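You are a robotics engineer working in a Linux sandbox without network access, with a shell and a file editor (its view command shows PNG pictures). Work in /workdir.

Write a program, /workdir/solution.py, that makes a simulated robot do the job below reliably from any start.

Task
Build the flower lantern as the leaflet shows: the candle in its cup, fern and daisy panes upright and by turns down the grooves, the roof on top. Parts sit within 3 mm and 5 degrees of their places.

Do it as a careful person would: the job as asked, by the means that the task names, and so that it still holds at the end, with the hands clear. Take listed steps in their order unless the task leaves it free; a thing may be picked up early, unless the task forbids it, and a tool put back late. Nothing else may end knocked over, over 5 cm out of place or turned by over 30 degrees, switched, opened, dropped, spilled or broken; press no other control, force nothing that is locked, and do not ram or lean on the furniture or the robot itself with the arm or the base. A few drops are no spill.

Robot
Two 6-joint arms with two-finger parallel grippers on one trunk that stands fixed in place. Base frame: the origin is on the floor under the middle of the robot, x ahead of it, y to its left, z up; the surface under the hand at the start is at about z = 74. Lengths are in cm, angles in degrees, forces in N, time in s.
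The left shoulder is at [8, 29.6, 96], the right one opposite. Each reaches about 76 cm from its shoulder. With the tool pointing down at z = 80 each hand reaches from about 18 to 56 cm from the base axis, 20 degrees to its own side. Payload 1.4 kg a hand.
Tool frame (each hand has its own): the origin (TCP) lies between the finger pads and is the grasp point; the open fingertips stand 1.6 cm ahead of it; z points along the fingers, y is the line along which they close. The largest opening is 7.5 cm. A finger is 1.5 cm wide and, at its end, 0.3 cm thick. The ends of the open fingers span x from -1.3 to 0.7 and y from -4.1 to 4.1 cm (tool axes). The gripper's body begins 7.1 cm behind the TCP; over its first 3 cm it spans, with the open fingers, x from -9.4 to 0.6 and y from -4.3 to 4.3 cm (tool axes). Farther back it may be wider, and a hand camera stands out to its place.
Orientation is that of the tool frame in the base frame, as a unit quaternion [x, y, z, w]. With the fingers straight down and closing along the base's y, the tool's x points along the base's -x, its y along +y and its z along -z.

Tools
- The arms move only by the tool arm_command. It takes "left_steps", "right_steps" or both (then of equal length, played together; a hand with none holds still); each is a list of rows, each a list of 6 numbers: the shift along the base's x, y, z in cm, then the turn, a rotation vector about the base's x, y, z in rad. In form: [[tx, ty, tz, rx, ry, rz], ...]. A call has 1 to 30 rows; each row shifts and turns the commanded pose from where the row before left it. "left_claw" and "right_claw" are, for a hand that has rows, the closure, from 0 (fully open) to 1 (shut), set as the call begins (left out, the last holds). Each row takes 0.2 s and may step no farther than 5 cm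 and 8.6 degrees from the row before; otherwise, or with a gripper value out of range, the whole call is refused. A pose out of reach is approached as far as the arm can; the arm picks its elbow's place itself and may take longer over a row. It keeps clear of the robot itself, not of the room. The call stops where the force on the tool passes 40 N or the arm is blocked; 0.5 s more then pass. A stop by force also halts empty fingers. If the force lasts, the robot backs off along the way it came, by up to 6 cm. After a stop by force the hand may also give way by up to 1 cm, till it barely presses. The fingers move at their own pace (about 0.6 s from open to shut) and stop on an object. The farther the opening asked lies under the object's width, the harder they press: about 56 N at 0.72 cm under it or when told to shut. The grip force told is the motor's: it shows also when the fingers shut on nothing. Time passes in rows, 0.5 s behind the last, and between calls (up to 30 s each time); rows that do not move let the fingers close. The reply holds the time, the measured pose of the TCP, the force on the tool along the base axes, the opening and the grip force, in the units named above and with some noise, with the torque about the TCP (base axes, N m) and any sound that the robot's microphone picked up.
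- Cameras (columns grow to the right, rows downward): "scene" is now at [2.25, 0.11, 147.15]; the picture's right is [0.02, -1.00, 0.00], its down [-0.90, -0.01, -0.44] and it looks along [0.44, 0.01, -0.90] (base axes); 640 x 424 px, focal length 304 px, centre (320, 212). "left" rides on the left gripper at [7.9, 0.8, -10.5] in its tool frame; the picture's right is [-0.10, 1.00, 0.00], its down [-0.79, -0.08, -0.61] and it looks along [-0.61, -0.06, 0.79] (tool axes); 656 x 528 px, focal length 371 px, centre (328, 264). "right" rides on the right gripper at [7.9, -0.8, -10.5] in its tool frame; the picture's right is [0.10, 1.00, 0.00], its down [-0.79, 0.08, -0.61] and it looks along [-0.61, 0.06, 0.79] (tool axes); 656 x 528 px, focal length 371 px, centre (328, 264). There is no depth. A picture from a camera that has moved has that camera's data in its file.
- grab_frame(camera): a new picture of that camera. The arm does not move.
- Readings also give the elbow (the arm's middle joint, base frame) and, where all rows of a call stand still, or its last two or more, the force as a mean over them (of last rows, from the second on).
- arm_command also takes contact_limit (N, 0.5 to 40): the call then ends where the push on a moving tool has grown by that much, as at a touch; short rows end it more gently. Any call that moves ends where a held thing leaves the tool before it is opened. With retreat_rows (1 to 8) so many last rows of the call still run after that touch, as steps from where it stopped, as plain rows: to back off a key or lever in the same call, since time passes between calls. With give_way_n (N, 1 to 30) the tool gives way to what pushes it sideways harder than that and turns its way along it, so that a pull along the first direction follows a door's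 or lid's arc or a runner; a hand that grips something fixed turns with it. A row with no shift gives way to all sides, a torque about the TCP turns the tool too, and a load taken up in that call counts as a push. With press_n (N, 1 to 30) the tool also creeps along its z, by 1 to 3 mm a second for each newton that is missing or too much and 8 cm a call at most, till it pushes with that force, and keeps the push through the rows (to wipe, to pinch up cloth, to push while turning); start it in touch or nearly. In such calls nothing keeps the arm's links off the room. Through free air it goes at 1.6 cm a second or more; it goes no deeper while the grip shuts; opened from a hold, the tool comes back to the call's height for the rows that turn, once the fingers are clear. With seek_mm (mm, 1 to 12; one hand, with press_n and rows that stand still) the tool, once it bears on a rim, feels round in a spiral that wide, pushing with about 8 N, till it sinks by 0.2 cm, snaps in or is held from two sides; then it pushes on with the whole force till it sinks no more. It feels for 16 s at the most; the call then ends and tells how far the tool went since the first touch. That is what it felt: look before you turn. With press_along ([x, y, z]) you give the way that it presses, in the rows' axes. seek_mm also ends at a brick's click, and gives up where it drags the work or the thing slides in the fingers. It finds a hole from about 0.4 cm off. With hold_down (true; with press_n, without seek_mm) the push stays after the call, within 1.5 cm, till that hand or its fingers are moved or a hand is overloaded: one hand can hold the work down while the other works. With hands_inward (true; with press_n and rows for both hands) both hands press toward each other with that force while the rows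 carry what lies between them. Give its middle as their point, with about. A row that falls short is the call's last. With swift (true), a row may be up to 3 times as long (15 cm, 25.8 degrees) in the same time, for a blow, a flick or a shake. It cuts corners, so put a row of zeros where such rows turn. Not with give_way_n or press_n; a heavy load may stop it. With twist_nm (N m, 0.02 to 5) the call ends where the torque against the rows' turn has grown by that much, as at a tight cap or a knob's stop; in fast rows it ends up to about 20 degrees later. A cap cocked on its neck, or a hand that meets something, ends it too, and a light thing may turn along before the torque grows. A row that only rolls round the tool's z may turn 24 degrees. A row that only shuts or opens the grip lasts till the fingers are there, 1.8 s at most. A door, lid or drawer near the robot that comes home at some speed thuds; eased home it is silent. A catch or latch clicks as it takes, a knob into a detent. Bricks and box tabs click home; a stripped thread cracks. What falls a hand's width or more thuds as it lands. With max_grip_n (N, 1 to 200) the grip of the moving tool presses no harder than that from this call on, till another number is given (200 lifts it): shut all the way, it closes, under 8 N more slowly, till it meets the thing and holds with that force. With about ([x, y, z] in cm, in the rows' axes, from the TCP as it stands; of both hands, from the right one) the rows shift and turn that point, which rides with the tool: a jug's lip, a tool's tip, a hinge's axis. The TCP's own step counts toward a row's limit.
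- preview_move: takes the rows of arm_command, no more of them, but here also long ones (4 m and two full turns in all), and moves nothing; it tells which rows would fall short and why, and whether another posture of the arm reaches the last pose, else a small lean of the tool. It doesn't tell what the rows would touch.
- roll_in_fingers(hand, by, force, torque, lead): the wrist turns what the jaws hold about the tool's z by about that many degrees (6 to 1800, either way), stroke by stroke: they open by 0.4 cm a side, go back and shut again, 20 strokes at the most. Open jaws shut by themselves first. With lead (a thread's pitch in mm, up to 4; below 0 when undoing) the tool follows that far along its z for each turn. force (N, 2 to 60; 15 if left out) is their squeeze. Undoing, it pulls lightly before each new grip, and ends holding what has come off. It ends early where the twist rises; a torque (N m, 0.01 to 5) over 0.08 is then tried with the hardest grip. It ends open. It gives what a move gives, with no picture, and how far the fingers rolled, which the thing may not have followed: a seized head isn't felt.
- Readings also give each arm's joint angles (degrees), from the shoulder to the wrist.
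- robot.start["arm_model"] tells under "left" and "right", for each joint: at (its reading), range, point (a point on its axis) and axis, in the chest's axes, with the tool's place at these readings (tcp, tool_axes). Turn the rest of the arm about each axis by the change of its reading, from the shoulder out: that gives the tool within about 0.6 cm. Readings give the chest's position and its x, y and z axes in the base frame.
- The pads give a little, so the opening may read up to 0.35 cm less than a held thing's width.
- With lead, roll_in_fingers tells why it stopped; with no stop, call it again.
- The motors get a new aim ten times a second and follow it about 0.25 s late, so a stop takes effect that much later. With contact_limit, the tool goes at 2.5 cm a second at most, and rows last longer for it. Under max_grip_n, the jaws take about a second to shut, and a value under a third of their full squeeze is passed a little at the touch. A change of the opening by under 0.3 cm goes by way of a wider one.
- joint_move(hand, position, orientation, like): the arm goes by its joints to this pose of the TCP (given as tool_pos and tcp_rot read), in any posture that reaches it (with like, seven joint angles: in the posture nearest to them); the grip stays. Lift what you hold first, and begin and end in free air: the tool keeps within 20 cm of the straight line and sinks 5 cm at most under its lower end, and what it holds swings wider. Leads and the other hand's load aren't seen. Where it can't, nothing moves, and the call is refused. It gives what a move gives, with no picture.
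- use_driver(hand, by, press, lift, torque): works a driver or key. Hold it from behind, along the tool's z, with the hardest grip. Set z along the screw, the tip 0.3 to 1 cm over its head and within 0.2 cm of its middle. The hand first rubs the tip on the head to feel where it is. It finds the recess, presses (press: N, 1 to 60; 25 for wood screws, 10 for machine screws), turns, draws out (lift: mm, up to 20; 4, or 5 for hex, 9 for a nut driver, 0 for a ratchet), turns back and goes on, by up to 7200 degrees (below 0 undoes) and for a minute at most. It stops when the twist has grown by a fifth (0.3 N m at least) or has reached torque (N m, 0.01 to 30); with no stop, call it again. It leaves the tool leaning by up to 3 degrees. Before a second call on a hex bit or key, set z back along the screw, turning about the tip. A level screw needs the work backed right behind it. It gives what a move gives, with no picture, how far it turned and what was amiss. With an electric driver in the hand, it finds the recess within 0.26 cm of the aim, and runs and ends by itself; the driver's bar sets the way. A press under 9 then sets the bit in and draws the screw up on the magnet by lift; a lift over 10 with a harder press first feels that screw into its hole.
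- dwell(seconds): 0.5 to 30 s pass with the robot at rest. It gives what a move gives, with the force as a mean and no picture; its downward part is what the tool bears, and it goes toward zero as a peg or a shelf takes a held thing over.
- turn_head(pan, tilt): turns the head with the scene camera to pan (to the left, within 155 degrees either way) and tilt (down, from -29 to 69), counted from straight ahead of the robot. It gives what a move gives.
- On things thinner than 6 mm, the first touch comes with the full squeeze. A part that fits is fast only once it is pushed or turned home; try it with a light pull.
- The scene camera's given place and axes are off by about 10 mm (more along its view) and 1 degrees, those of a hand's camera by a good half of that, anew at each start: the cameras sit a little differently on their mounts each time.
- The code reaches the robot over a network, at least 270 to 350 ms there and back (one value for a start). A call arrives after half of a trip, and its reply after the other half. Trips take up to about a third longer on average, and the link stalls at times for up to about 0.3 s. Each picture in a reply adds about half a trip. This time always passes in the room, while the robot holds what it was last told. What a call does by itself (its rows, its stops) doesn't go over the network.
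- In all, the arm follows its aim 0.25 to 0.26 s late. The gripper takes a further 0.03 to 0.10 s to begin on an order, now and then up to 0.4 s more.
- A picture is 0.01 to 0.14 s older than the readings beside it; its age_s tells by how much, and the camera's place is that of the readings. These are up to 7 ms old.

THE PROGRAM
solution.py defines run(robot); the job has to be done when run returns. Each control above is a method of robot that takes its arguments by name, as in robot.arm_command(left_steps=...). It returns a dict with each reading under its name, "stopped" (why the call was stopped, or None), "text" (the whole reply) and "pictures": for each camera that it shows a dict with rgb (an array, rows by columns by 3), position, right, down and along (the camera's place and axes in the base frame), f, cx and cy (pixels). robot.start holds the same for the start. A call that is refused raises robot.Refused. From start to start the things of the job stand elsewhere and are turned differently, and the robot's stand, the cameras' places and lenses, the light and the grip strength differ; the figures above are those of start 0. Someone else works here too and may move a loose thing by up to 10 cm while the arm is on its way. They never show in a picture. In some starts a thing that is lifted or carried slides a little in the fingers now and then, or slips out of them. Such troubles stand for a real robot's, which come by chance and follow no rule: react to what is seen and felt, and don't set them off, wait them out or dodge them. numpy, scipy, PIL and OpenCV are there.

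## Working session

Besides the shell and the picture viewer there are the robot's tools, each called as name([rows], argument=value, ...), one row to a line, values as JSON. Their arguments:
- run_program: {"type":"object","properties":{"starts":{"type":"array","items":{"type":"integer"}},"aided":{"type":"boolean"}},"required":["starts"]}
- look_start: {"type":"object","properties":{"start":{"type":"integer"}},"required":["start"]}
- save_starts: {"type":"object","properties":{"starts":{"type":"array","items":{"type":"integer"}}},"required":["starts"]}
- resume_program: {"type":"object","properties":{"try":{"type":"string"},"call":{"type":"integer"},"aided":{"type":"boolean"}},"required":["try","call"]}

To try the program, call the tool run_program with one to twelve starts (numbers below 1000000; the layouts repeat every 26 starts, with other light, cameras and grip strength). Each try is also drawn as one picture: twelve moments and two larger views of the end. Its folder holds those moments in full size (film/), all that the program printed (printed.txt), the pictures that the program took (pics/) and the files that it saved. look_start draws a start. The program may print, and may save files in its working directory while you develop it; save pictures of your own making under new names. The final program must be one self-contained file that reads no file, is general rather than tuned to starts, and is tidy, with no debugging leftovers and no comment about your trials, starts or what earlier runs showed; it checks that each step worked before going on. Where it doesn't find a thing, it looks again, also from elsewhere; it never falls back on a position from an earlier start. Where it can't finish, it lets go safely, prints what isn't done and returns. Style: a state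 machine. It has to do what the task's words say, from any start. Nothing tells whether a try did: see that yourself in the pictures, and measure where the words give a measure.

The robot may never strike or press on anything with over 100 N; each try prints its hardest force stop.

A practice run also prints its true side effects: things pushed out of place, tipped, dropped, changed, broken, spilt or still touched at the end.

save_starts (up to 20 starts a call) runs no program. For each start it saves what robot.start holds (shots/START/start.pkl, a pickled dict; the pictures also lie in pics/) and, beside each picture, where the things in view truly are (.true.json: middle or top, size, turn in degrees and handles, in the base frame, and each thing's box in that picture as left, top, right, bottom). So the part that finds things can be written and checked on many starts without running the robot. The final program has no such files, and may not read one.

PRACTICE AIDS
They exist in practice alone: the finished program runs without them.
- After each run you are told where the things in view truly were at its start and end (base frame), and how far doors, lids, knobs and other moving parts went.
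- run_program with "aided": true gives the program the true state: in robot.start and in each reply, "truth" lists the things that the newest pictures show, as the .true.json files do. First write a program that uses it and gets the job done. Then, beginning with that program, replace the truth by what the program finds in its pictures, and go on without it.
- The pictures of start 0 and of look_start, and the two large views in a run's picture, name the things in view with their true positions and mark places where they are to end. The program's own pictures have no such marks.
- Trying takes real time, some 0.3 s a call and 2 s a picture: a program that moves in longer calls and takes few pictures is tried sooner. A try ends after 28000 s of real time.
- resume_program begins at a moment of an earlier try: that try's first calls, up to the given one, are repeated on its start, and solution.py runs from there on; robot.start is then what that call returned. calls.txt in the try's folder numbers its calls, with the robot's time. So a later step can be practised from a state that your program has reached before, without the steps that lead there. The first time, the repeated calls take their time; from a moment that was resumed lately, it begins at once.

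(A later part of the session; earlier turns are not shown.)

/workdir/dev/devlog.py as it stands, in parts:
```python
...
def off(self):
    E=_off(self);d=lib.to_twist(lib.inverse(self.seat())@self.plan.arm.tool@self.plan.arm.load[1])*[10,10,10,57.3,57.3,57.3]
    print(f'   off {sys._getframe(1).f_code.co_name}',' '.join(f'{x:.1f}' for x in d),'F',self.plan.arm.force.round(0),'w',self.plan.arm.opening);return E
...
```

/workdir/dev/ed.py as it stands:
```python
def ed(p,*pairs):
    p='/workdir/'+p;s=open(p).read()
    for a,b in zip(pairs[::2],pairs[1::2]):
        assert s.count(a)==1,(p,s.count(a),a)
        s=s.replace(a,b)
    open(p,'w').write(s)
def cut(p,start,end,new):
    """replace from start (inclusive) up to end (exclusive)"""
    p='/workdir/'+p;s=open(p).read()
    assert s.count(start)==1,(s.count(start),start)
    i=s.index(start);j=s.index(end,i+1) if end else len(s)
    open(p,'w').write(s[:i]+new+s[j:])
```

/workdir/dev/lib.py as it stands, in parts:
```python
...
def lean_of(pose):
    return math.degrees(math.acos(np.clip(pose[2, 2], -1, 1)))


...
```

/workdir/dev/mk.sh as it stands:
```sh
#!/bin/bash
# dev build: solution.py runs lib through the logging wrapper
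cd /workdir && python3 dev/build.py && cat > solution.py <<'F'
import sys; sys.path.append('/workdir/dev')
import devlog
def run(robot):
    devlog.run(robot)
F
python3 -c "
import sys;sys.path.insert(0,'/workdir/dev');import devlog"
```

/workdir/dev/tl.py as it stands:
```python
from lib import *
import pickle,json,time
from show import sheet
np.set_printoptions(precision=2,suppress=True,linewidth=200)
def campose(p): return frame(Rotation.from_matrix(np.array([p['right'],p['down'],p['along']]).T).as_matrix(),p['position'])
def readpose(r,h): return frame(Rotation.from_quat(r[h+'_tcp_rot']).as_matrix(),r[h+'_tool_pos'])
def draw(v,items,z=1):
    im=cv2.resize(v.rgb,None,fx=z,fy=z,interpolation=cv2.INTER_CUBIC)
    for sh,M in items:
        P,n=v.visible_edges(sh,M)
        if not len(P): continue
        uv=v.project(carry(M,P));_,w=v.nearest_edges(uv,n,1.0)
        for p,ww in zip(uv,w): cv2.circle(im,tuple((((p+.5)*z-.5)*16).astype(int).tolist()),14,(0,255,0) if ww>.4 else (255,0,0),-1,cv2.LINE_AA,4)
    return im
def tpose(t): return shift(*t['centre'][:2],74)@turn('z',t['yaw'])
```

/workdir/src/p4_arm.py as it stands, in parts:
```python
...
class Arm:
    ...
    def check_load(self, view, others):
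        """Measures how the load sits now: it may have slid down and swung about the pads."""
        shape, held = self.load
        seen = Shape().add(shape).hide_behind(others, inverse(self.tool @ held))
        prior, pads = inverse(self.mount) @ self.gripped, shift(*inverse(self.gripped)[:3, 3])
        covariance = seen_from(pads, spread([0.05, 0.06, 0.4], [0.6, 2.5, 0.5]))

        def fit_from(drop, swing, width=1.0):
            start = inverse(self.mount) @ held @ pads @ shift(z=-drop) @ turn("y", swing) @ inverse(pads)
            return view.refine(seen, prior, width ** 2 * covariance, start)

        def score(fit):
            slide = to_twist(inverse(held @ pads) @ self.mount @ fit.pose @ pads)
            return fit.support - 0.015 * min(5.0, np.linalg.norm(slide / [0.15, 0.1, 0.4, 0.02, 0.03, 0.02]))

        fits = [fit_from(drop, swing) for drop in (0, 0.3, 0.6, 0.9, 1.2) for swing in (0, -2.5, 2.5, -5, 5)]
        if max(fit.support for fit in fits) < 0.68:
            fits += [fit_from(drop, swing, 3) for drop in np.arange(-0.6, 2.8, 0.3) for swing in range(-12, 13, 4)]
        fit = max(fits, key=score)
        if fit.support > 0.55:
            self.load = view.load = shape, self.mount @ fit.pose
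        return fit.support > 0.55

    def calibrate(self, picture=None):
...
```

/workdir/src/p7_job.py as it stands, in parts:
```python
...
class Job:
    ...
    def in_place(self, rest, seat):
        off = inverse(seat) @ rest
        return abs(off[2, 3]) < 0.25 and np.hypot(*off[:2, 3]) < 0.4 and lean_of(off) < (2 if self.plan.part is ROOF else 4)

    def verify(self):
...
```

run_program(starts=[23,13,14,20], aided=true)

```text
start 23: the program ran to its end; ended at 694 s after 277 calls; force stops 0; side effects: none; picture: runs/020_start23/film.png
truly, at the start (base frame, cm): lantern base middle [45.8, -4.9, 79.6], turned -39.0 degrees; battery candle middle [49.4, -21.0, 77.2], turned 135.0 degrees; fern pane middle [27.3, 10.0, 79.6], turned -44.0 degrees; daisy pane middle [33.2, 4.6, 79.6], turned -44.0 degrees; fern pane middle [37.6, 9.1, 79.6], turned -44.0 degrees; daisy pane middle [31.8, 14.6, 79.6], turned -44.0 degrees; fern pane middle [35.9, 18.9, 79.6], turned -44.0 degrees; daisy pane middle [41.7, 13.3, 79.6], turned -44.0 degrees; lantern roof middle [63.3, -14.9, 76.7], turned -46.0 degrees; pane stand middle [34.6, 11.7, 75.2], turned -44.0 degrees; letter a block middle [19.1, 27.6, 75.2], turned -42.0 degrees; daisy block middle [21.3, 36.1, 75.2], turned -43.0 degrees; leaflet middle [64.1, 13.7, 87.3], turned -46.0 degrees; leaflet middle [19.6, 57.7, 87.3], turned -45.0 degrees; type chase middle [5.7, 43.8, 74.7], turned -45.0 degrees
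truly, at the end (base frame, cm): lantern base middle [43.2, -4.2, 79.6], turned -38.0 degrees; battery candle middle [43.2, -4.1, 78.6], turned 173.0 degrees; fern pane middle [48.9, -5.0, 80.4], turned -98.0 degrees; daisy pane middle [45.3, -9.5, 80.4], turned -158.0 degrees; fern pane middle [39.7, -8.8, 80.4], turned -38.0 degrees; daisy pane middle [37.6, -3.5, 80.4], turned -98.0 degrees; fern pane middle [41.1, 1.1, 80.4], turned 23.0 degrees; daisy pane middle [46.7, 0.3, 80.4], turned -38.0 degrees; lantern roof middle [43.3, -4.3, 87.3], turned -38.0 degrees; leaflet middle [19.6, 57.7, 87.3], turned -45.0 degrees; daisy block middle [21.3, 36.1, 75.2], turned -43.0 degrees; letter s block middle [14.8, 32.5, 75.2], turned -50.0 degrees; type chase middle [5.7, 43.8, 74.7], turned -45.0 degrees; letter a block middle [19.1, 27.6, 75.2], turned -42.0 degrees; letter k block middle [14.1, 22.6, 75.2], turned -40.0 degrees; fern block middle [-2.8, 60.2, 75.2], turned -43.0 degrees
The lantern is built.

start 13: the program ran to its end; ended at 868 s after 340 calls; force stops 0; side effects: none; picture: runs/020_start13/film.png
truly, at the start (base frame, cm): lantern base middle [48.1, -3.3, 79.6], turned -92.0 degrees; battery candle middle [34.4, -0.9, 77.2], turned -10.0 degrees; fern pane middle [36.0, 22.1, 79.6], turned -86.0 degrees; daisy pane middle [36.9, 14.1, 79.6], turned -86.0 degrees; fern pane middle [43.1, 14.6, 79.6], turned -86.0 degrees; daisy pane middle [42.5, 22.6, 79.6], turned -86.0 degrees; fern pane middle [48.4, 23.0, 79.6], turned -86.0 degrees; daisy pane middle [49.0, 15.0, 79.6], turned -86.0 degrees; lantern roof middle [45.7, -25.2, 76.7], turned -93.0 degrees; locking wedge middle [41.0, 47.5, 75.0], turned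 -90.0 degrees; letter k block middle [41.0, 41.0, 75.2], turned -85.0 degrees; letter s block middle [48.5, 47.5, 75.2], turned -95.0 degrees; letter a block middle [48.0, 41.0, 75.2], turned -87.0 degrees; pane stand middle [42.6, 18.6, 75.2], turned -86.0 degrees; type chase middle [50.0, 62.0, 74.7], turned -90.0 degrees; daisy block middle [55.6, 45.5, 75.2], turned -88.0 degrees
truly, at the end (base frame, cm): lantern base middle [43.2, -1.1, 79.6], turned -69.0 degrees; battery candle middle [43.3, -1.1, 78.6], turned 27.0 degrees; fern pane middle [38.8, 2.6, 80.4], turned -129.0 degrees; daisy pane middle [47.6, -4.7, 80.4], turned -129.0 degrees; fern pane middle [42.3, -6.8, 80.4], turned -9.0 degrees; daisy pane middle [44.1, 4.6, 80.4], turned -9.0 degrees; fern pane middle [48.6, 1.0, 80.4], turned -69.0 degrees; daisy pane middle [37.8, -3.1, 80.4], turned -69.0 degrees; lantern roof middle [43.2, -1.1, 87.3], turned -69.0 degrees; letter k block middle [41.0, 41.0, 75.2], turned -85.0 degrees; letter a block middle [48.0, 41.0, 75.2], turned -87.0 degrees; letter s block middle [48.5, 47.5, 75.2], turned -95.0 degrees; corrugated card middle [29.4, -77.5, 75.4], turned -90.0 degrees
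The candle is not yet in its place.
The lantern is built.

start 14: the program ran to its end; ended at 577 s after 243 calls; force stops 0; side effects: none; picture: runs/020_start14/film.png
truly, at the start (base frame, cm): lantern base middle [35.4, -8.3, 79.6], turned -92.0 degrees; battery candle middle [24.1, -24.2, 77.2], turned 50.0 degrees; fern pane middle [22.7, 13.4, 79.6], turned -82.0 degrees; daisy pane middle [24.0, 5.5, 79.6], turned -82.0 degrees; fern pane middle [30.2, 6.4, 79.6], turned -82.0 degrees; daisy pane middle [29.1, 14.3, 79.6], turned -82.0 degrees; fern pane middle [34.9, 15.1, 79.6], turned -82.0 degrees; daisy pane middle [36.0, 7.2, 79.6], turned -82.0 degrees; lantern roof middle [35.5, -27.5, 76.7], turned -90.0 degrees; pane stand middle [29.5, 10.3, 75.2], turned -82.0 degrees; leaflet middle [54.7, -7.0, 87.3], turned -90.0 degrees; letter a block middle [33.0, 36.0, 75.2], turned -87.0 degrees; letter k block middle [26.0, 36.0, 75.2], turned -85.0 degrees; daisy block middle [40.6, 40.5, 75.2], turned -88.0 degrees; letter s block middle [33.5, 42.5, 75.2], turned -95.0 degrees; locking wedge middle [26.0, 42.5, 75.0], turned -90.0 degrees
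truly, at the end (base frame, cm): lantern base middle [35.4, -8.3, 79.6], turned -92.0 degrees; battery candle middle [35.5, -8.3, 78.6], turned 31.0 degrees; fern pane middle [38.1, -13.4, 80.4], turned -152.0 degrees; fern pane middle [38.5, -3.5, 80.4], turned -32.0 degrees; daisy pane middle [32.7, -3.3, 80.4], turned -152.0 degrees; fern pane middle [29.7, -8.2, 80.4], turned -92.0 degrees; daisy pane middle [41.1, -8.6, 80.4], turned -92.0 degrees; lantern roof middle [35.4, -8.3, 87.3], turned -92.0 degrees; locking wedge middle [26.0, 42.5, 75.0], turned -90.0 degrees; letter k block middle [26.0, 36.0, 75.2], turned -85.0 degrees; letter s block middle [33.5, 42.5, 75.2], turned -95.0 degrees; letter a block middle [33.0, 36.0, 75.2], turned -87.0 degrees; type chase middle [35.0, 57.0, 74.7], turned -90.0 degrees; daisy block middle [40.6, 40.5, 75.2], turned -88.0 degrees; leaflet middle [54.7, 57.0, 87.3], turned -90.0 degrees
The lantern is built.

start 20: the program ran to its end; ended at 661 s after 269 calls; force stops 0; side effects: none; picture: runs/020_start20/film.png
truly, at the start (base frame, cm): lantern base middle [47.6, -2.2, 79.6], turned 164.0 degrees; battery candle middle [36.4, -18.8, 77.2], turned -156.0 degrees; fern pane middle [41.3, 24.1, 79.6], turned -75.0 degrees; daisy pane middle [43.6, 16.4, 79.6], turned -75.0 degrees; fern pane middle [49.6, 18.0, 79.6], turned -75.0 degrees; daisy pane middle [47.6, 25.7, 79.6], turned -75.0 degrees; fern pane middle [53.3, 27.2, 79.6], turned -75.0 degrees; daisy pane middle [55.4, 19.5, 79.6], turned -75.0 degrees; lantern roof middle [48.3, -21.8, 76.7], turned -92.0 degrees; locking wedge middle [41.0, 47.5, 75.0], turned -90.0 degrees; letter k block middle [41.0, 41.0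, 75.2], turned -85.0 degrees; letter s block middle [48.5, 47.5, 75.2], turned -95.0 degrees; letter a block middle [48.0, 41.0, 75.2], turned -87.0 degrees; type chase middle [50.0, 62.0, 74.7], turned -90.0 degrees; daisy block middle [55.6, 45.5, 75.2], turned -88.0 degrees; pane stand middle [48.5, 21.8, 75.2], turned -75.0 degrees
truly, at the end (base frame, cm): lantern base middle [39.1, 0.8, 79.6], turned 139.0 degrees; battery candle middle [39.2, 0.8, 78.6], turned 175.0 degrees; fern pane middle [37.3, 6.2, 80.4], turned 20.0 degrees; daisy pane middle [42.9, 5.1, 80.4], turned -41.0 degrees; fern pane middle [44.8, -0.3, 80.4], turned -101.0 degrees; daisy pane middle [33.5, 1.9, 80.4], turned -101.0 degrees; fern pane middle [35.4, -3.6, 80.4], turned -41.0 degrees; daisy pane middle [41.1, -4.6, 80.4], turned 19.0 degrees; lantern roof middle [39.0, 0.9, 87.3], turned -100.0 degrees; locking wedge middle [41.0, 47.5, 75.0], turned -90.0 degrees; letter k block middle [41.0, 41.0, 75.2], turned -85.0 degrees; letter a block middle [48.0, 41.0, 75.2], turned -87.0 degrees; letter s block middle [48.5, 47.5, 75.2], turned -95.0 degrees; corrugated card middle [29.4, -77.5, 75.4], turned -90.0 degrees; type chase middle [50.0, 62.0, 74.7], turned -90.0 degrees
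The lantern is built.
```

```bash
cd /workdir/dev && python3 sumry.py 020_ && grep -h -A14 '^ENTER' ../runs/020_start13/log.txt | grep -v '^\-\-' | cut -c1-130 | head -120
```

```text
020_start13 t861 real1614 S cr23:...L bl26:...w...L br15:T rl5:...L rl25:...L rl25:...w...L rr25:...L rl10:...L rl10:...L rr10:...L
      58:The candle is not yet in its place.
      74:slide candle s0.73 x-2.8 z-2.3 r3.0
      390:slide pane s0.80 x-0.7 z-3.8 r0.7
020_start14 t572 real1127 S cr23:...L rr10:...L rl10:...L rl10:...L rr5:...L rr10:...L rr5:...L rr10:...L
      35:APPROACH battery candle [24.6, -29.3, 77.2] y52.0 t0
      41:GRASP battery candle [24.8, -29.3, 77.2] y52.0 t0
      82:slide pane s0.80 x0.1 z-3.5 r-0.3
      164:slide pane s0.74 x-2.2 z-6.3 r1.4
020_start20 t655 real1256 S cr23:...L br15:T br15:T rl5:...L rl25:...L rl10:...L rl10:...L rl5:...L rl25:...L rr10:...L
      82:SET_DOWN stop the force on the tool changed 
020_start23 t688 real1362 S cr23:...L bl15:T rr25:...L rl20:...L rl10:...L rr5:...L rl10:...L rl20:...L rr30:...L
      142:slide pane s0.67 x0.4 z-5.6 r0.4
      188:slide pane s0.65 x-0.6 z-0.5 r1.0
      230:slide pane s0.82 x-1.4 z-6.3 r0.3
      268:slide pane s0.58 x-0.2 z-0.7 r-0.0
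      306:slide pane s0.64 x-0.8 z0.0 r0.6
ENTER call 34 t104 real193
    TRUE battery candle [48.3, -3.3, 79.7] y4.0 t0
   off enter 0.7 -1.2 12.0 -0.2 -0.6 0.0 F [1. 0. 0.] w 3.61
    TRUE battery candle [48.2, -3.3, 79.3] y4.0 t0
   off enter 0.1 0.5 8.0 0.2 -0.3 0.2 F [-0.  0.  1.] w 3.61
    TRUE battery candle [48.2, -3.4, 78.8] y4.0 t1
   off enter -0.4 -0.4 2.9 0.4 -0.1 0.0 F [ 0.  1. -1.] w 3.61
LOWER call 37 t114 real211
   off lower -0.4 -0.4 2.9 0.4 -0.1 0.0 F [ 0.  1. -1.] w 3.61
    TRUE battery candle [48.2, -3.4, 78.6] y4.0 t0
   off lower 0.1 1.6 0.2 0.2 -0.0 0.2 F [-0.  0.  5.] w 3.61
VERIFY call 40 t120 real219
  [25] track r base s0.77 t0.92 n553 -0.8 1.1 -1.2 -0.1 0.1 0.1
  [26] find_part r base s0.84 t0.82 n50 0.0 -1.2 2.5 -0.5 -1.2 -0.1
  [27] track r base s0.75 t0.93 n607 -0.6 -0.6 -0.7 -0.1 0.1 0.0
ENTER call 71 t193 real360
    TRUE battery candle [48.3, -3.5, 79.4] y4.0 t3
    TRUE battery candle [48.1, -3.3, 79.4] y4.0 t3
    move True True [ 0.2  1.8 -2.8  0.3  0.2  0.3] sag [ 2.  -1.4  6.5 -0.6 -0.5 -0.2]
    TRUE battery candle [48.1, -3.4, 79.6] y4.0 t3
   off enter 1.2 0.5 11.2 0.1 -0.2 -0.0 F [ 0.  0. -1.] w 3.62
   off enter -0.9 -0.9 7.9 -0.3 0.3 -0.0 F [-2.  0.  0.] w 3.62
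   off enter 3.7 1.5 8.8 0.3 -0.9 -0.0 F [-1. -0.  0.] w 3.62
WITHDRAW call 77 t211 real400
    TRUE battery candle [48.4, -3.6, 91.4] y4.0 t4
CARRY call 78 t214 real405
    TRUE battery candle [48.0, -3.4, 90.6] y4.0 t3
  [42] check_load l  s0.74 t0.82 n40 0.2 -0.2 -0.2 -0.3 0.2 -0.1
  [43] track l base s0.81 t0.94 n367 0.2 -0.2 -0.3 -0.1 0.0 0.0
LINE_UP call 80 t217 real415
ENTER call 86 t232 real446
    TRUE battery candle [48.3, -3.4, 79.6] y4.0 t4
   off enter 0.8 -0.2 10.5 0.1 -0.2 0.1 F [-2.  1. -1.] w 3.65
    TRUE battery candle [47.9, -3.1, 79.1] y4.0 t3
   off enter -1.9 -1.2 5.4 -0.3 0.5 0.2 F [-2.  2.  0.] w 3.65
    TRUE battery candle [48.0, -3.2, 78.7] y4.0 t3
   off enter -0.2 -0.9 2.3 0.1 -0.1 0.4 F [-2.  1. -1.] w 3.64
LOWER call 92 t251 real476
   off lower -0.2 -0.9 2.3 0.1 -0.1 0.4 F [-2.  1. -1.] w 3.64
   off lower 0.2 0.3 1.7 0.0 -0.2 0.2 F [-5.  3.  0.] w 3.64
VERIFY call 95 t256 real486
  [47] track l base s0.80 t0.93 n560 -0.7 0.5 -1.1 0.1 -0.1 -0.1
  [48] find_part l base s0.89 t0.95 n49 0.5 -0.6 1.9 0.2 0.0 0.1
CHOOSE call 97 t259 real491
PLAN base right key base groove None tilt 15 margin 6.0
ENTER call 134 t382 real730
    TRUE fern pane [38.7, 2.6, 90.6] y-129.0 t1
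   off enter 0.1 0.8 102.8 0.6 0.0 -0.2 F [ 1. -1. -1.] w 0.29
    TRUE fern pane [38.8, 2.6, 89.7] y-129.0 t1
   off enter 0.4 -0.2 92.9 -0.5 0.0 -0.2 F [-1.  0.  0.] w 0.29
   off enter 0.4 -0.2 92.9 -0.5 0.0 -0.2 F [-1.  0.  0.] w 0.29
LOWER call 136 t388 real739
   off lower 0.4 -0.2 92.9 -0.5 0.0 -0.2 F [-1.  0.  0.] w 0.29
    TRUE fern pane [38.7, 2.6, 88.5] y-129.0 t0
   off lower -0.0 0.3 81.6 0.0 0.0 0.1 F [ 2. -2.  0.] w 0.29
    TRUE fern pane [38.7, 2.6, 85.0] y-129.0 t0
   off lower -0.2 0.2 46.2 0.2 -0.1 0.1 F [-1.  1.  0.] w 0.29
    TRUE fern pane [38.7, 2.6, 81.7] y-129.0 t0
   off lower 0.3 0.8 12.8 0.2 -0.1 0.1 F [0. 0. 1.] w 0.29
    TRUE fern pane [38.8, 2.6, 80.4] y-129.0 t0
ENTER call 163 t445 real857
    TRUE fern pane [42.2, -6.7, 90.5] y-9.0 t0
   off enter 0.0 -0.6 101.2 -0.2 -0.2 0.0 F [ 2. -2.  1.] w 0.28
    TRUE fern pane [42.2, -6.7, 89.9] y-9.0 t0
   off enter -1.6 -0.9 95.0 0.3 0.3 -0.1 F [ 0. -0. -0.] w 0.28
   off enter -1.6 -0.9 95.0 0.3 0.3 -0.1 F [ 0. -0. -0.] w 0.28
LOWER call 166 t453 real873
   off lower -1.6 -0.9 95.0 0.3 0.3 -0.1 F [ 0. -0. -0.] w 0.28
    TRUE fern pane [42.3, -6.7, 88.8] y-9.0 t0
   off lower 0.1 -0.1 85.0 0.1 0.2 0.1 F [ 2. -2.  1.] w 0.28
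    TRUE fern pane [42.3, -6.7, 85.7] y-9.0 t0
   off lower 0.5 -0.3 53.8 0.0 0.1 0.2 F [ 2. -3.  0.] w 0.28
    TRUE fern pane [42.2, -6.7, 82.7] y-9.0 t1
   off lower 0.0 -1.1 23.3 -0.3 -0.3 0.1 F [-0. -0.  1.] w 0.28
    TRUE fern pane [42.3, -6.7, 80.6] y-9.0 t1
ENTER call 189 t506 real985
    TRUE fern pane [48.6, 1.0, 90.6] y-69.0 t1
    TRUE fern pane [48.6, 1.0, 91.0] y-69.0 t1
    move True True [ 0.9 -0.5  3.4 -0.1 -0.1 -0.1] sag [ 0.5  0.8 -0.8 -0.5 -0.5 -0.1]
    TRUE fern pane [48.7, 1.0, 90.4] y-69.0 t1
   off enter 2.1 0.9 101.1 0.3 -0.7 -0.2 F [ 4. -2.  1.] w 0.3
   off enter 1.0 2.4 98.5 0.2 -0.4 -0.0 F [-5.  2.  2.] w 0.3
   off enter 2.7 0.8 98.8 0.5 -0.9 0.1 F [ 1.  1. -0.] w 0.3
WITHDRAW call 195 t524 real1022
    TRUE fern pane [48.5, 1.1, 93.5] y-68.0 t1
CARRY call 196 t525 real1025
  [83] check_load l  s0.76 t0.00 n133 0.0 -0.0 0.0 -0.0 -0.0 0.0
  [84] track l base s0.79 t0.86 n316 -0.4 -0.3 -0.3 -0.1 -0.1 -0.0
LINE_UP call 198 t528 real1034
   off line_up -1.9 -1.1 120.8 -0.2 0.3 0.3 F [-1.  0. -0.] w 0.3
ENTER call 204 t539 real1066
    TRUE fern pane [48.5, 1.0, 90.4] y-69.0 t0
    TRUE fern pane [48.6, 1.2, 90.6] y-69.0 t1
    TRUE fern pane [48.4, 1.2, 90.7] y-69.0 t1
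   off enter -1.3 -0.5 103.6 0.2 -0.3 -0.2 F [-4.  2. -0.] w 0.3
    TRUE fern pane [48.4, 1.1, 89.9] y-69.0 t0
   off enter -0.4 -1.3 95.5 -0.4 0.3 -0.1 F [-4.  2. -0.] w 0.3
   off enter -0.4 -1.3 95.5 -0.4 0.3 -0.1 F [-4.  2. -0.] w 0.3
LOWER call 209 t553 real1096
   off lower -0.4 -1.3 95.5 -0.4 0.3 -0.1 F [-4.  2. -0.] w 0.3
    TRUE fern pane [48.6, 1.0, 88.8] y-69.0 t0
   off lower 0.5 0.3 85.6 -0.1 -0.2 -0.1 F [ 4. -3.  1.] w 0.3
    TRUE fern pane [48.5, 1.1, 85.8] y-69.0 t0
   off lower 0.9 -1.0 54.7 -0.0 -0.1 0.1 F [ 1. -1.  1.] w 0.3
    TRUE fern pane [48.6, 1.0, 82.7] y-69.0 t0
ENTER call 242 t631 real1233
    TRUE daisy pane [47.8, -4.5, 90.3] y-129.0 t1
   off enter 1.2 0.1 101.1 -0.1 -0.4 0.0 F [2. 1. 1.] w 0.29
    TRUE daisy pane [47.7, -4.6, 89.9] y-129.0 t1
   off enter -0.6 -0.4 96.5 0.1 0.2 -0.0 F [-1. -0.  0.] w 0.29
    TRUE daisy pane [47.6, -4.7, 89.6] y-129.0 t1
   off enter -1.1 0.9 93.9 0.2 -0.1 0.1 F [1. 1. 0.] w 0.29
LOWER call 245 t641 real1250
   off lower -1.1 0.9 93.9 0.2 -0.1 0.1 F [1. 1. 0.] w 0.29
    TRUE daisy pane [47.6, -4.7, 88.9] y-129.0 t1
   off lower -1.3 0.2 86.8 0.2 0.0 0.0 F [0. 0. 1.] w 0.29
    TRUE daisy pane [47.7, -4.7, 85.7] y-129.0 t1
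   off lower -0.3 1.1 55.0 0.1 -0.1 0.1 F [-0. -0.  0.] w 0.29
    TRUE daisy pane [47.6, -4.7, 82.5] y-129.0 t1
   off lower -0.9 0.5 22.5 0.1 -0.1 0.0 F [0. 1. 0.] w 0.29grep: warning: stray \ before -
grep: warning: stray \ before -
```

```bash
cd /workdir/runs && for r in 017_* 018_* 019_* 020_*; do [ -f $r/log.txt ] && awk -v r=$r '/^PLAN/{k=$5} /find_part/{ if(k=="candle"||k=="roof") print r,k,$5,$6,$7,$8,$9,$10,$11,$12,$13}' $r/log.txt; done | sort -k2,2 -s; for r in 019_* 020_*; do [ -f $r/log.txt ] && awk -v r=$r '/^PLAN/{k=$5} /find_part/{ if(k!="candle"&&k!="roof") printf "%s/%s/%s,%s,%s  ", $5,$6,$8,$9,$10} END{print ""}' $r/log.txt; done
```

```text
018_start11 candle s0.87 t0.90 n51 -0.2 0.3 2.2 0.1 0.6 0.3
018_start2 candle s0.90 t0.86 n48 -0.4 0.7 1.0 -0.0 0.1 -0.0
018_start5 candle s0.84 t0.66 n57 -2.1 -0.3 1.6 0.2 0.7 0.3
019_start19 candle s0.83 t0.75 n57 -1.3 2.4 1.7 0.8 0.8 -0.5
019_start20 candle s0.90 t0.86 n57 1.8 0.2 0.5 0.2 -0.4 0.0
019_start23 candle s0.90 t0.96 n51 1.4 0.3 1.2 -0.5 -1.0 0.2
019_start28 candle s0.89 t0.89 n50 0.4 -1.0 1.4 -0.2 -0.4 -0.2
020_start13 candle s0.84 t0.82 n50 0.0 -1.2 2.5 -0.5 -1.2 -0.1
020_start13 candle s0.86 t0.79 n58 -0.1 -1.1 2.8 -1.3 -0.8 -0.4
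020_start13 candle s0.80 t0.73 n57 -2.1 -1.9 3.7 -0.2 0.1 -0.2
020_start13 candle s0.89 t0.95 n49 0.5 -0.6 1.9 0.2 0.0 0.1
020_start14 candle s0.84 t0.77 n48 -0.6 -0.5 1.7 0.0 0.5 0.1
020_start20 candle s0.88 t0.80 n49 1.2 -0.4 1.7 0.2 -0.7 -0.1
020_start23 candle s0.91 t0.96 n51 1.4 0.3 1.1 -0.5 -0.9 0.1
018_start11 roof s0.74 t0.98 n181 -0.4 1.1 0.1 0.4 0.2 0.5
018_start2 roof s0.79 t0.99 n198 -1.1 0.9 1.1 0.1 0.1 0.5
018_start5 roof s0.34 t0.18 n187 0.6 0.9 11.2 -0.9 0.2 -0.5
018_start5 roof s0.33 t0.10 n170 1.3 2.7 3.6 3.1 3.3 1.6
018_start5 roof s0.34 t0.21 n167 -2.1 2.6 10.4 -0.6 1.7 0.5
018_start5 roof s0.48 t0.36 n158 5.3 -1.4 -7.7 -3.2 3.2 -0.7
018_start5 roof s0.42 t0.24 n189 3.2 4.3 -2.2 -0.5 1.7 1.3
018_start5 roof s0.33 t0.13 n171 -3.7 4.0 -8.4 -4.8 1.8 0.3
018_start5 roof s0.77 t0.97 n177 -1.6 0.9 0.2 -0.3 0.1 -0.2
019_start19 roof s0.71 t1.00 n180 -1.5 0.5 0.4 -0.2 0.3 -0.0
019_start20 roof s0.75 t0.99 n202 -0.5 -0.2 1.6 -0.1 0.0 0.3
019_start28 roof s0.81 t1.00 n195 -0.9 -1.5 1.8 0.3 0.2 0.7
020_start13 roof s0.76 t0.98 n181 -1.3 -0.7 1.1 -0.2 0.2 0.2
020_start14 roof s0.79 t1.00 n180 -0.3 -0.5 1.2 -0.2 0.2 -0.3
020_start20 roof s0.77 t0.99 n201 -0.8 0.8 1.2 0.2 0.0 0.3
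020_start23 roof s0.78 t0.99 n182 -0.4 -0.6 0.9 -0.2 0.3 0.2
s0.93/t1.00/0.0,0.3,0.5  s0.87/t1.00/0.5,0.4,-1.6  s0.90/t1.00/0.1,-1.1,-0.6  s0.88/t0.91/-0.5,1.9,1.6  s0.89/t0.91/-0.2,-0.2,-0.6  s0.92/t0.92/0.2,-1.7,0.5  
s0.97/t1.00/-0.1,0.5,0.3  s0.83/t1.00/-0.2,-0.5,0.6  s0.94/t1.00/-0.2,0.2,-0.6  s0.91/t0.90/-0.3,-2.0,0.6  s0.94/t0.92/0.3,-2.0,-0.6  s0.94/t0.90/-0.5,0.9,-0.2  
s0.94/t1.00/-0.4,-1.3,2.2  s0.89/t1.00/-0.4,-1.3,2.2  
s0.93/t1.00/-0.0,-1.2,-0.3  s0.93/t1.00/0.1,0.2,0.8  s0.88/t1.00/-0.5,-2.0,-0.1  s0.89/t0.92/0.1,-0.0,0.3  s0.88/t0.91/-0.1,2.3,0.1  s0.82/t0.91/-0.0,0.3,0.1  
s0.91/t1.00/-0.3,1.5,0.1  s0.87/t1.00/-0.3,-1.8,1.8  s0.90/t1.00/0.0,0.4,0.4  s0.86/t0.86/-0.4,-1.4,-1.4  s0.95/t0.92/-0.1,-1.5,0.0  s0.90/t0.92/-0.0,-0.1,-0.5  
s0.89/t1.00/-0.4,-2.5,0.5  s0.92/t1.00/0.3,-1.0,0.2  s0.92/t0.99/0.3,0.7,0.3  s0.92/t0.92/0.1,-0.2,-0.1  s0.82/t0.91/0.3,-0.1,-0.4  s0.96/t0.92/-0.4,-0.4,0.4  
s0.94/t1.00/0.4,-2.1,-0.0  s0.94/t1.00/-0.3,0.6,0.4  s0.84/t1.00/-0.1,-2.1,1.1  s0.98/t0.92/0.1,0.4,0.4  s0.88/t0.87/0.0,2.1,-0.3  s0.93/t0.91/-0.1,-0.3,0.6  
s0.93/t1.00/-0.4,-1.6,2.4  s0.86/t1.00/-0.4,-1.2,2.4  s0.85/t1.00/-0.2,-0.5,1.9  s0.92/t0.92/-0.1,1.0,-0.2  s0.77/t0.92/-0.8,0.9,1.5  s0.84/t0.83/0.0,-0.8,0.3  
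```

```bash
cd /workdir/runs && grep -h -E 'take|check_load' 020_start23/log.txt 020_start14/log.txt | cut -c1-100; sed -n 60,100p 020_start20/log.txt | cut -c1-200; sed -n 25,48p 020_start14/log.txt | cut -c1-150
```

```text
  [27] take r  s0.76 t0.92 n39 -0.2 -0.2 -0.3 0.1 -0.1 0.0
  [28] check_load r  s0.75 t0.89 n39 0.1 0.0 -0.1 -0.0 -0.1 0.0
  [40] take l  s0.64 t0.80 n388 0.2 1.3 0.0 0.2 -0.0 -0.2
  [45] take r  s0.48 t0.00 n132 -0.4 -0.2 0.7 -0.1 -0.1 0.2
  [46] check_load r  s0.78 t0.00 n133 0.2 -0.0 -1.0 -0.0 -0.3 0.3
  [55] take l  s0.50 t0.00 n133 -0.3 -0.7 0.2 -0.4 0.1 0.4
  [56] check_load l  s0.67 t0.00 n135 0.4 -0.1 -5.6 0.1 0.4 -0.3
  [66] take l  s0.57 t0.00 n128 0.9 -0.6 -0.0 -0.3 -0.2 -0.1
  [67] check_load l  s0.65 t0.00 n129 -0.6 0.4 -0.5 0.3 1.0 -0.2
  [77] take r  s0.53 t0.00 n126 -0.5 -0.5 -0.4 -0.3 -0.4 0.2
  [78] check_load r  s0.82 t0.00 n128 -1.4 0.2 -6.3 0.2 0.3 0.4
  [86] take l  s0.45 t0.00 n128 0.5 -0.0 -1.1 0.2 0.2 0.1
  [87] check_load l  s0.58 t0.00 n128 -0.2 -0.2 -0.7 0.1 -0.0 0.0
  [96] take l  s0.45 t0.00 n133 1.0 -0.6 -0.2 -0.2 0.1 0.2
  [97] check_load l  s0.64 t0.00 n134 -0.8 -0.2 0.0 0.1 0.6 -0.1
  [111] take r  s0.75 t0.98 n106 -0.3 -0.1 0.2 -0.0 -0.0 -0.3
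  [112] check_load r  s0.75 t0.97 n104 0.6 0.1 -0.7 0.1 -1.1 -1.8
  [29] take r  s0.79 t0.73 n37 0.0 0.1 0.3 0.1 -0.1 0.0
  [30] check_load r  s0.84 t0.75 n38 -0.1 -0.0 0.0 -0.1 -0.3 0.0
  [40] take r  s0.59 t0.00 n128 1.2 0.4 -0.6 0.2 -0.2 0.7
  [41] check_load r  s0.80 t0.00 n129 0.1 -0.2 -3.5 -0.0 -0.3 -0.5
  [49] take l  s0.64 t0.00 n129 -1.0 0.2 -0.6 0.2 0.7 -0.6
  [50] check_load l  s0.77 t0.00 n129 1.2 -0.3 -0.4 -0.2 -0.8 0.2
  [59] take l  s0.73 t0.00 n131 0.6 -0.5 -0.4 -0.3 -0.3 -0.2
  [60] check_load l  s0.74 t0.00 n134 -2.2 0.3 -6.3 0.3 1.4 -0.4
  [69] take r  s0.70 t0.00 n128 -0.5 0.5 -0.0 0.4 0.2 0.3
  [70] check_load r  s0.81 t0.00 n128 1.1 -0.3 -0.2 -0.3 -0.6 0.0
  [78] take r  s0.66 t0.00 n129 0.3 0.1 -0.1 0.0 -0.3 0.1
  [79] check_load r  s0.82 t0.00 n128 1.2 0.1 -0.5 0.1 -0.3 -0.0
  [87] take r  s0.71 t0.00 n128 -1.0 0.5 0.3 0.4 0.3 0.1
  [88] check_load r  s0.80 t0.00 n125 1.2 -0.4 -0.5 -0.3 -0.3 0.1
  [98] take r  s0.91 t0.97 n141 0.3 -0.1 0.1 -0.2 -0.0 -0.1
  [99] check_load r  s0.82 t0.99 n141 0.0 0.1 0.1 0.0 -0.1 0.0
  [30] track r base s0.79 t0.95 n464 0.7 -0.5 -0.3 -0.1 0.0 -0.2
GRASP call 46 t152 real281
  [31] track r base s0.75 t0.96 n400 -0.1 0.1 -0.3 -0.2 -0.1 -0.0
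  [32] take r  s0.72 t0.82 n380 -0.1 -0.4 -0.3 -0.1 -0.1 0.0
SET_DOWN call 51 t160 real299
    TRUE lantern base [39.6, 0.2, 80.4] y139.0 t5
    TRUE battery candle [39.7, 0.0, 79.3] y175.0 t5
    TRUE lantern base [39.4, -0.1, 80.0] y139.0 t2
    TRUE battery candle [39.5, -0.2, 78.9] y175.0 t2
    TRUE lantern base [39.4, -0.3, 79.6] y139.0 t0
    TRUE battery candle [39.5, -0.3, 78.6] y175.0 t0
  [33] track r base s0.79 t0.89 n580 0.8 2.9 0.2 0.1 0.2 -0.3
CHOOSE call 57 t177 real328
PLAN base right key base groove None tilt 15 margin 6.0
APPROACH call 57 t177 real334
  [34] track r base s0.80 t0.94 n476 0.9 -0.3 -0.4 0.0 0.1 -0.3
  [35] track r base s0.76 t0.94 n455 -0.5 0.7 0.3 0.1 0.1 -0.1
GRASP call 62 t193 real354
  [36] track r base s0.70 t0.96 n407 -0.9 0.3 0.2 0.1 0.0 -0.0
  [37] take r  s0.70 t0.82 n387 -0.5 0.6 0.7 0.1 0.2 0.1
SET_DOWN call 67 t204 real377
    TRUE lantern base [39.0, 1.2, 80.2] y139.0 t4
    TRUE battery candle [39.1, 1.0, 79.2] y175.0 t4
    STOP 69 stopped in row 7 (right hand): the force on the tool changed by as much as was asked; the commanded pose now lies on the row's line, as far along as the tool got
    TRUE lantern base [39.1, 0.8, 79.6] y139.0 t0
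    TRUE battery candle [39.2, 0.8, 78.6] y175.0 t0
    move False False [ -2.6 -16.7   3.   -2.7   1.5  -0.7] sag [ 0.6  1.1  1.1  0.1 -0.3  0.1]
  [38] track r base s0.78 t0.90 n579 0.3 3.2 0.2 0.1 0.1 1.3
CHOOSE call 73 t217 real404
PLAN rack left key 0 groove 2 tilt 5 margin 6.0
APPROACH call 73 t217 real405
  [39] track l rack s0.86 t0.76 n276 -4.6 -1.1 -0.5 -0.0 0.5 0.1
  [40] track l rack s0.84 t0.79 n248 -1.6 -0.4 -0.3 0.0 0.3 -0.1
GRASP call 79 t237 real434
  [41] track l rack s0.79 t0.75 n212 -1.4 -0.1 -0.4 0.0 0.0 -0.0
    TRUE fern pane [41.4, 24.1, 79.6] y-76.0 t0
  [42] take l  s0.78 t0.00 n127 -1.9 0.7 0.8 0.2 0.7 0.3
LIFT call 84 t246 real448
    TRUE fern pane [41.5, 24.1, 82.1] y-76.0 t0
    TRUE fern pane [53.5, 27.3, 79.6] y-75.0 t0
    TRUE daisy pane [55.5, 19.5, 79.6] y-75.0 t0
  [17] track l base s0.81 t0.98 n575 -2.2 -3.8 4.0 -0.8 0.4 -0.1
  [18] track l roof s0.90 t0.99 n160 0.9 -1.7 3.7 -0.4 -0.2 -0.0
  [19] track l base s0.82 t0.97 n572 -0.5 -0.8 0.5 -0.1 0.1 -0.0
  [20] track l roof s0.87 t0.97 n179 -0.1 0.0 0.9 0.0 0.0 0.0
  [21] track l candle s0.80 t0.98 n57 1.7 -1.2 1.6 -0.1 0.1 0.1
  [22] track l base s0.82 t0.88 n398 -0.2 0.9 -1.6 0.1 0.2 0.1
  [23] track l rack s0.82 t0.76 n248 -0.6 0.3 0.4 0.1 0.0 0.1
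  [24] track l candle s0.82 t0.97 n57 0.8 0.2 0.5 -0.1 0.1 0.1
CHOOSE call 22 t72 real143
PLAN candle right key candle groove None tilt 23 margin 6.0
APPROACH call 22 t72 real145
    TRUE battery candle [24.6, -29.3, 77.2] y52.0 t0
  [25] track r candle s0.05 t0.34 n57 1.2 0.4 0.2 0.0 -0.1 0.0
  [26] track r candle s0.94 t1.00 n17 -1.8 -51.4 -0.1 -0.1 0.1 -0.1
  [27] track r candle s0.84 t0.98 n57 -2.7 -3.0 1.1 -0.1 0.4 0.0
GRASP call 29 t93 real172
  [28] track r candle s0.80 t0.94 n56 -2.1 -1.5 1.4 0.0 0.2 0.1
    TRUE battery candle [24.8, -29.3, 77.2] y52.0 t0
  [29] take r  s0.79 t0.73 n37 0.0 0.1 0.3 0.1 -0.1 0.0
LIFT call 34 t102 real183
    TRUE battery candle [24.7, -29.3, 79.8] y52.0 t0
CARRY call 35 t104 real186
    TRUE battery candle [35.4, -8.3, 90.5] y31.0 t1
  [30] check_load r  s0.84 t0.75 n38 -0.1 -0.0 0.0 -0.1 -0.3 0.0
```

```bash
cd /workdir/dev && cat show.py | head -40; cat ovl.py; python3 - <<'E'
import cv2,numpy as np
ims=[]
for r,k in(('020_start23',86),('020_start23',87),('020_start23',97),('020_start14',50)):
    im=cv2.imread(f'/workdir/runs/{r}/ov/{k:03d}.jpg');print(im.shape);ims.append(im[330:1056,480:840])
cv2.imwrite('/tmp/a.png',np.hstack(ims))
E
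```

```text
import pickle,sys,numpy as np,cv2
def sheet(ims,cols,path,scale=1.0,labels=None):
    ims=[cv2.resize(np.ascontiguousarray(i),None,fx=scale,fy=scale,interpolation=cv2.INTER_AREA if scale<1 else cv2.INTER_CUBIC) for i in ims]
    h=max(i.shape[0] for i in ims);w=max(i.shape[1] for i in ims)
    W=np.zeros((h*((len(ims)+cols-1)//cols),w*cols,3),np.uint8)
    for k,i in enumerate(ims):
        i=i.copy(); cv2.putText(i,str(labels[k] if labels else k),(3,14),0,0.5,(255,255,0),1,cv2.LINE_AA)
        W[h*(k//cols):h*(k//cols)+i.shape[0],w*(k%cols):w*(k%cols)+i.shape[1]]=i
    cv2.imwrite(path,W[:,:,::-1])
if __name__=='__main__':
    L=pickle.load(open(sys.argv[1],'rb'))
    sheet([l['pic']['rgb'] for l in L],7,'/tmp/a.png',0.36)
from tl import *
def load(run,k):
    d=pickle.load(open(f'/workdir/runs/{run}/ov/{k:03d}.pkl','rb'))
    v=View(dict(rgb=cv2.imdecode(d['png'],1),f=371.2,cx=328,cy=264),d['mount'])
    v.covered=np.unpackbits(d['covered']).reshape(528,656);v.hand=d['hand'];v.joints=d['joints'];v.load=None
    sh=Shape();sh.__dict__.update(d['shape']);d['shape']=sh
    return v,d
def fits(run,tag):
    import re
    return [(int(m[1]),m[2]) for m in re.finditer(r'\[(\d+)\] '+tag+r' (.*)',open(f'/workdir/runs/{run}/'+('log.txt' if __import__('os').path.exists(f'/workdir/runs/{run}/log.txt') else 'printed.txt')).read())]
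(1056, 1312, 3)
(1056, 1312, 3)
(1056, 1312, 3)
(1056, 1312, 3)
```

View /tmp/a.png

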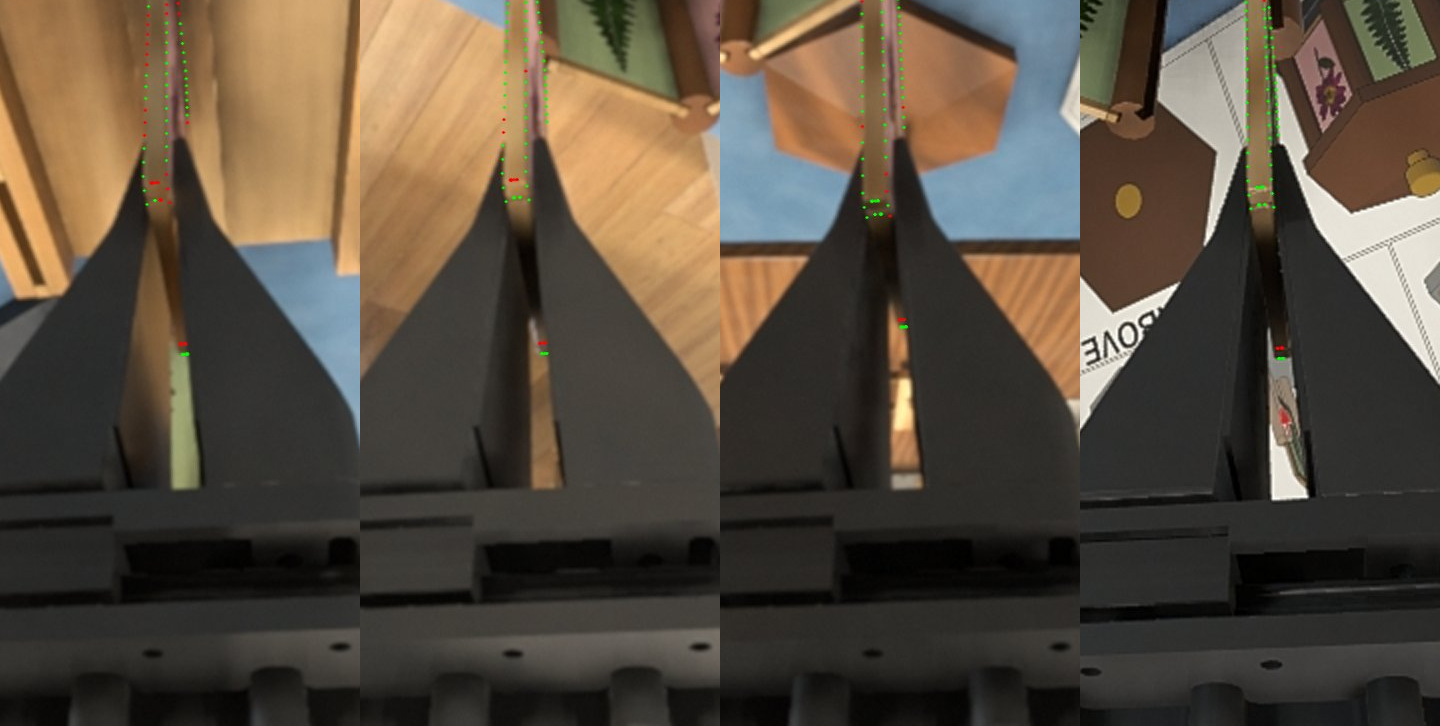

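```bash
cd /workdir/dev && export OMP_NUM_THREADS=1 OPENBLAS_NUM_THREADS=1 && python3 - <<'E'
from ed import *
ed('src/p7_job.py','''        return abs(off[2, 3]) < 0.25 and np.hypot(*off[:2, 3]) < 0.4 and lean_of(off) < (2 if self.plan.part is ROOF else 4)
''','''        height, lean = (0.3, 2) if self.plan.part is ROOF else (0.45, 4)
        return abs(off[2, 3]) < height and np.hypot(*off[:2, 3]) < 0.45 and lean_of(off) < lean
''')
ed('src/p4_arm.py','''        if fit.support > 0.55:
            self.load = view.load = shape, self.mount @ fit.pose
        return fit.support > 0.55
''','''        if fit.support > 0.48:
            self.load = view.load = shape, self.mount @ fit.pose
        return fit.support > 0.48
''')
E
bash mk.sh; grep -n -B3 -A30 'slipped' ../runs/018_start5/log.txt | cut -c1-140 | head -90
```

```text
277-    TRUE lantern roof [33.5, -37.5, 76.7] y2.0 t0
278-    move False True [ -20.3 -105.7    3.4    0.1    0.3   -5.2] sag [ 1.6 -1.5  1.8  0.  -0.3  0.1]
279-DROPPED call 204 t534 real844
280:The roof has slipped out of the fingers.
281-VERIFY call 206 t537 real847
282-  [89] track r base s0.73 t0.89 n151 0.9 1.7 1.5 0.1 0.1 0.0
283-  [90] find_part r base s0.34 t0.18 n187 0.6 0.9 11.2 -0.9 0.2 -0.5
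284-  [91] track r base s0.79 t0.90 n124 0.1 1.4 1.9 0.3 -0.1 0.2
285-  [92] find_part r base s0.33 t0.10 n170 1.3 2.7 3.6 3.1 3.3 1.6
286-  [93] track r base s0.77 t0.88 n122 -1.3 -1.6 -0.1 0.0 0.3 -0.0
287-  [94] find_part r base s0.34 t0.21 n167 -2.1 2.6 10.4 -0.6 1.7 0.5
288-SEEK call 212 t550 real872
289-The roof is not where it was.
290-SURVEY call 212 t550 real872
291-  [95] track r base s0.80 t0.90 n211 -0.4 -4.7 -2.1 -0.3 0.3 -0.2
292-  [96] search r roof s0.83 t1.00 n189 0.0 0.0 0.0 0.0 0.0 0.0
293-CHOOSE call 214 t557 real883
294-PLAN roof right key roof groove None tilt 10 margin 6.0
295-APPROACH call 214 t557 real885
296-    move True True [-2.2 -2.8  1.3  0.1  0.1  0.1] sag [ 3.5  1.   0.7 -0.  -0.3 -0. ]
297-  [97] track r roof s0.81 t0.98 n134 -1.7 1.5 -0.5 -0.0 0.2 0.2
298-  [98] track r roof s0.79 t0.97 n139 -0.8 0.2 -0.4 -0.2 0.2 -0.1
299-GRASP call 219 t569 real900
300-  [99] track r roof s0.78 t0.96 n143 -0.5 -0.0 -0.2 -0.2 0.1 0.0
301-LIFT call 223 t578 real911
302-    TRUE lantern roof [32.8, -37.4, 77.0] y2.0 t1
303-CARRY call 224 t580 real914
304-    TRUE lantern roof [36.3, -25.5, 87.9] y6.0 t1
305-    move True True [-0.7 -0.6 -3.1 -0.1  0.6  0. ] sag [ 4.2  1.7  4.   0.2 -0.8 -0.4]
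306-  [100] check_load r  s0.18 t0.61 n118 0.9 -0.1 -2.2 -0.1 0.3 -0.2
307-  [101] track r base s0.72 t0.84 n135 1.0 -0.3 0.1 0.0 -0.3 -0.1
308-ENTER call 226 t585 real926
309-    TRUE lantern base [34.7, -2.9, 79.6] y-176.0 t0
310-    TRUE battery candle [34.6, -3.0, 78.6] y-21.0 t0
```

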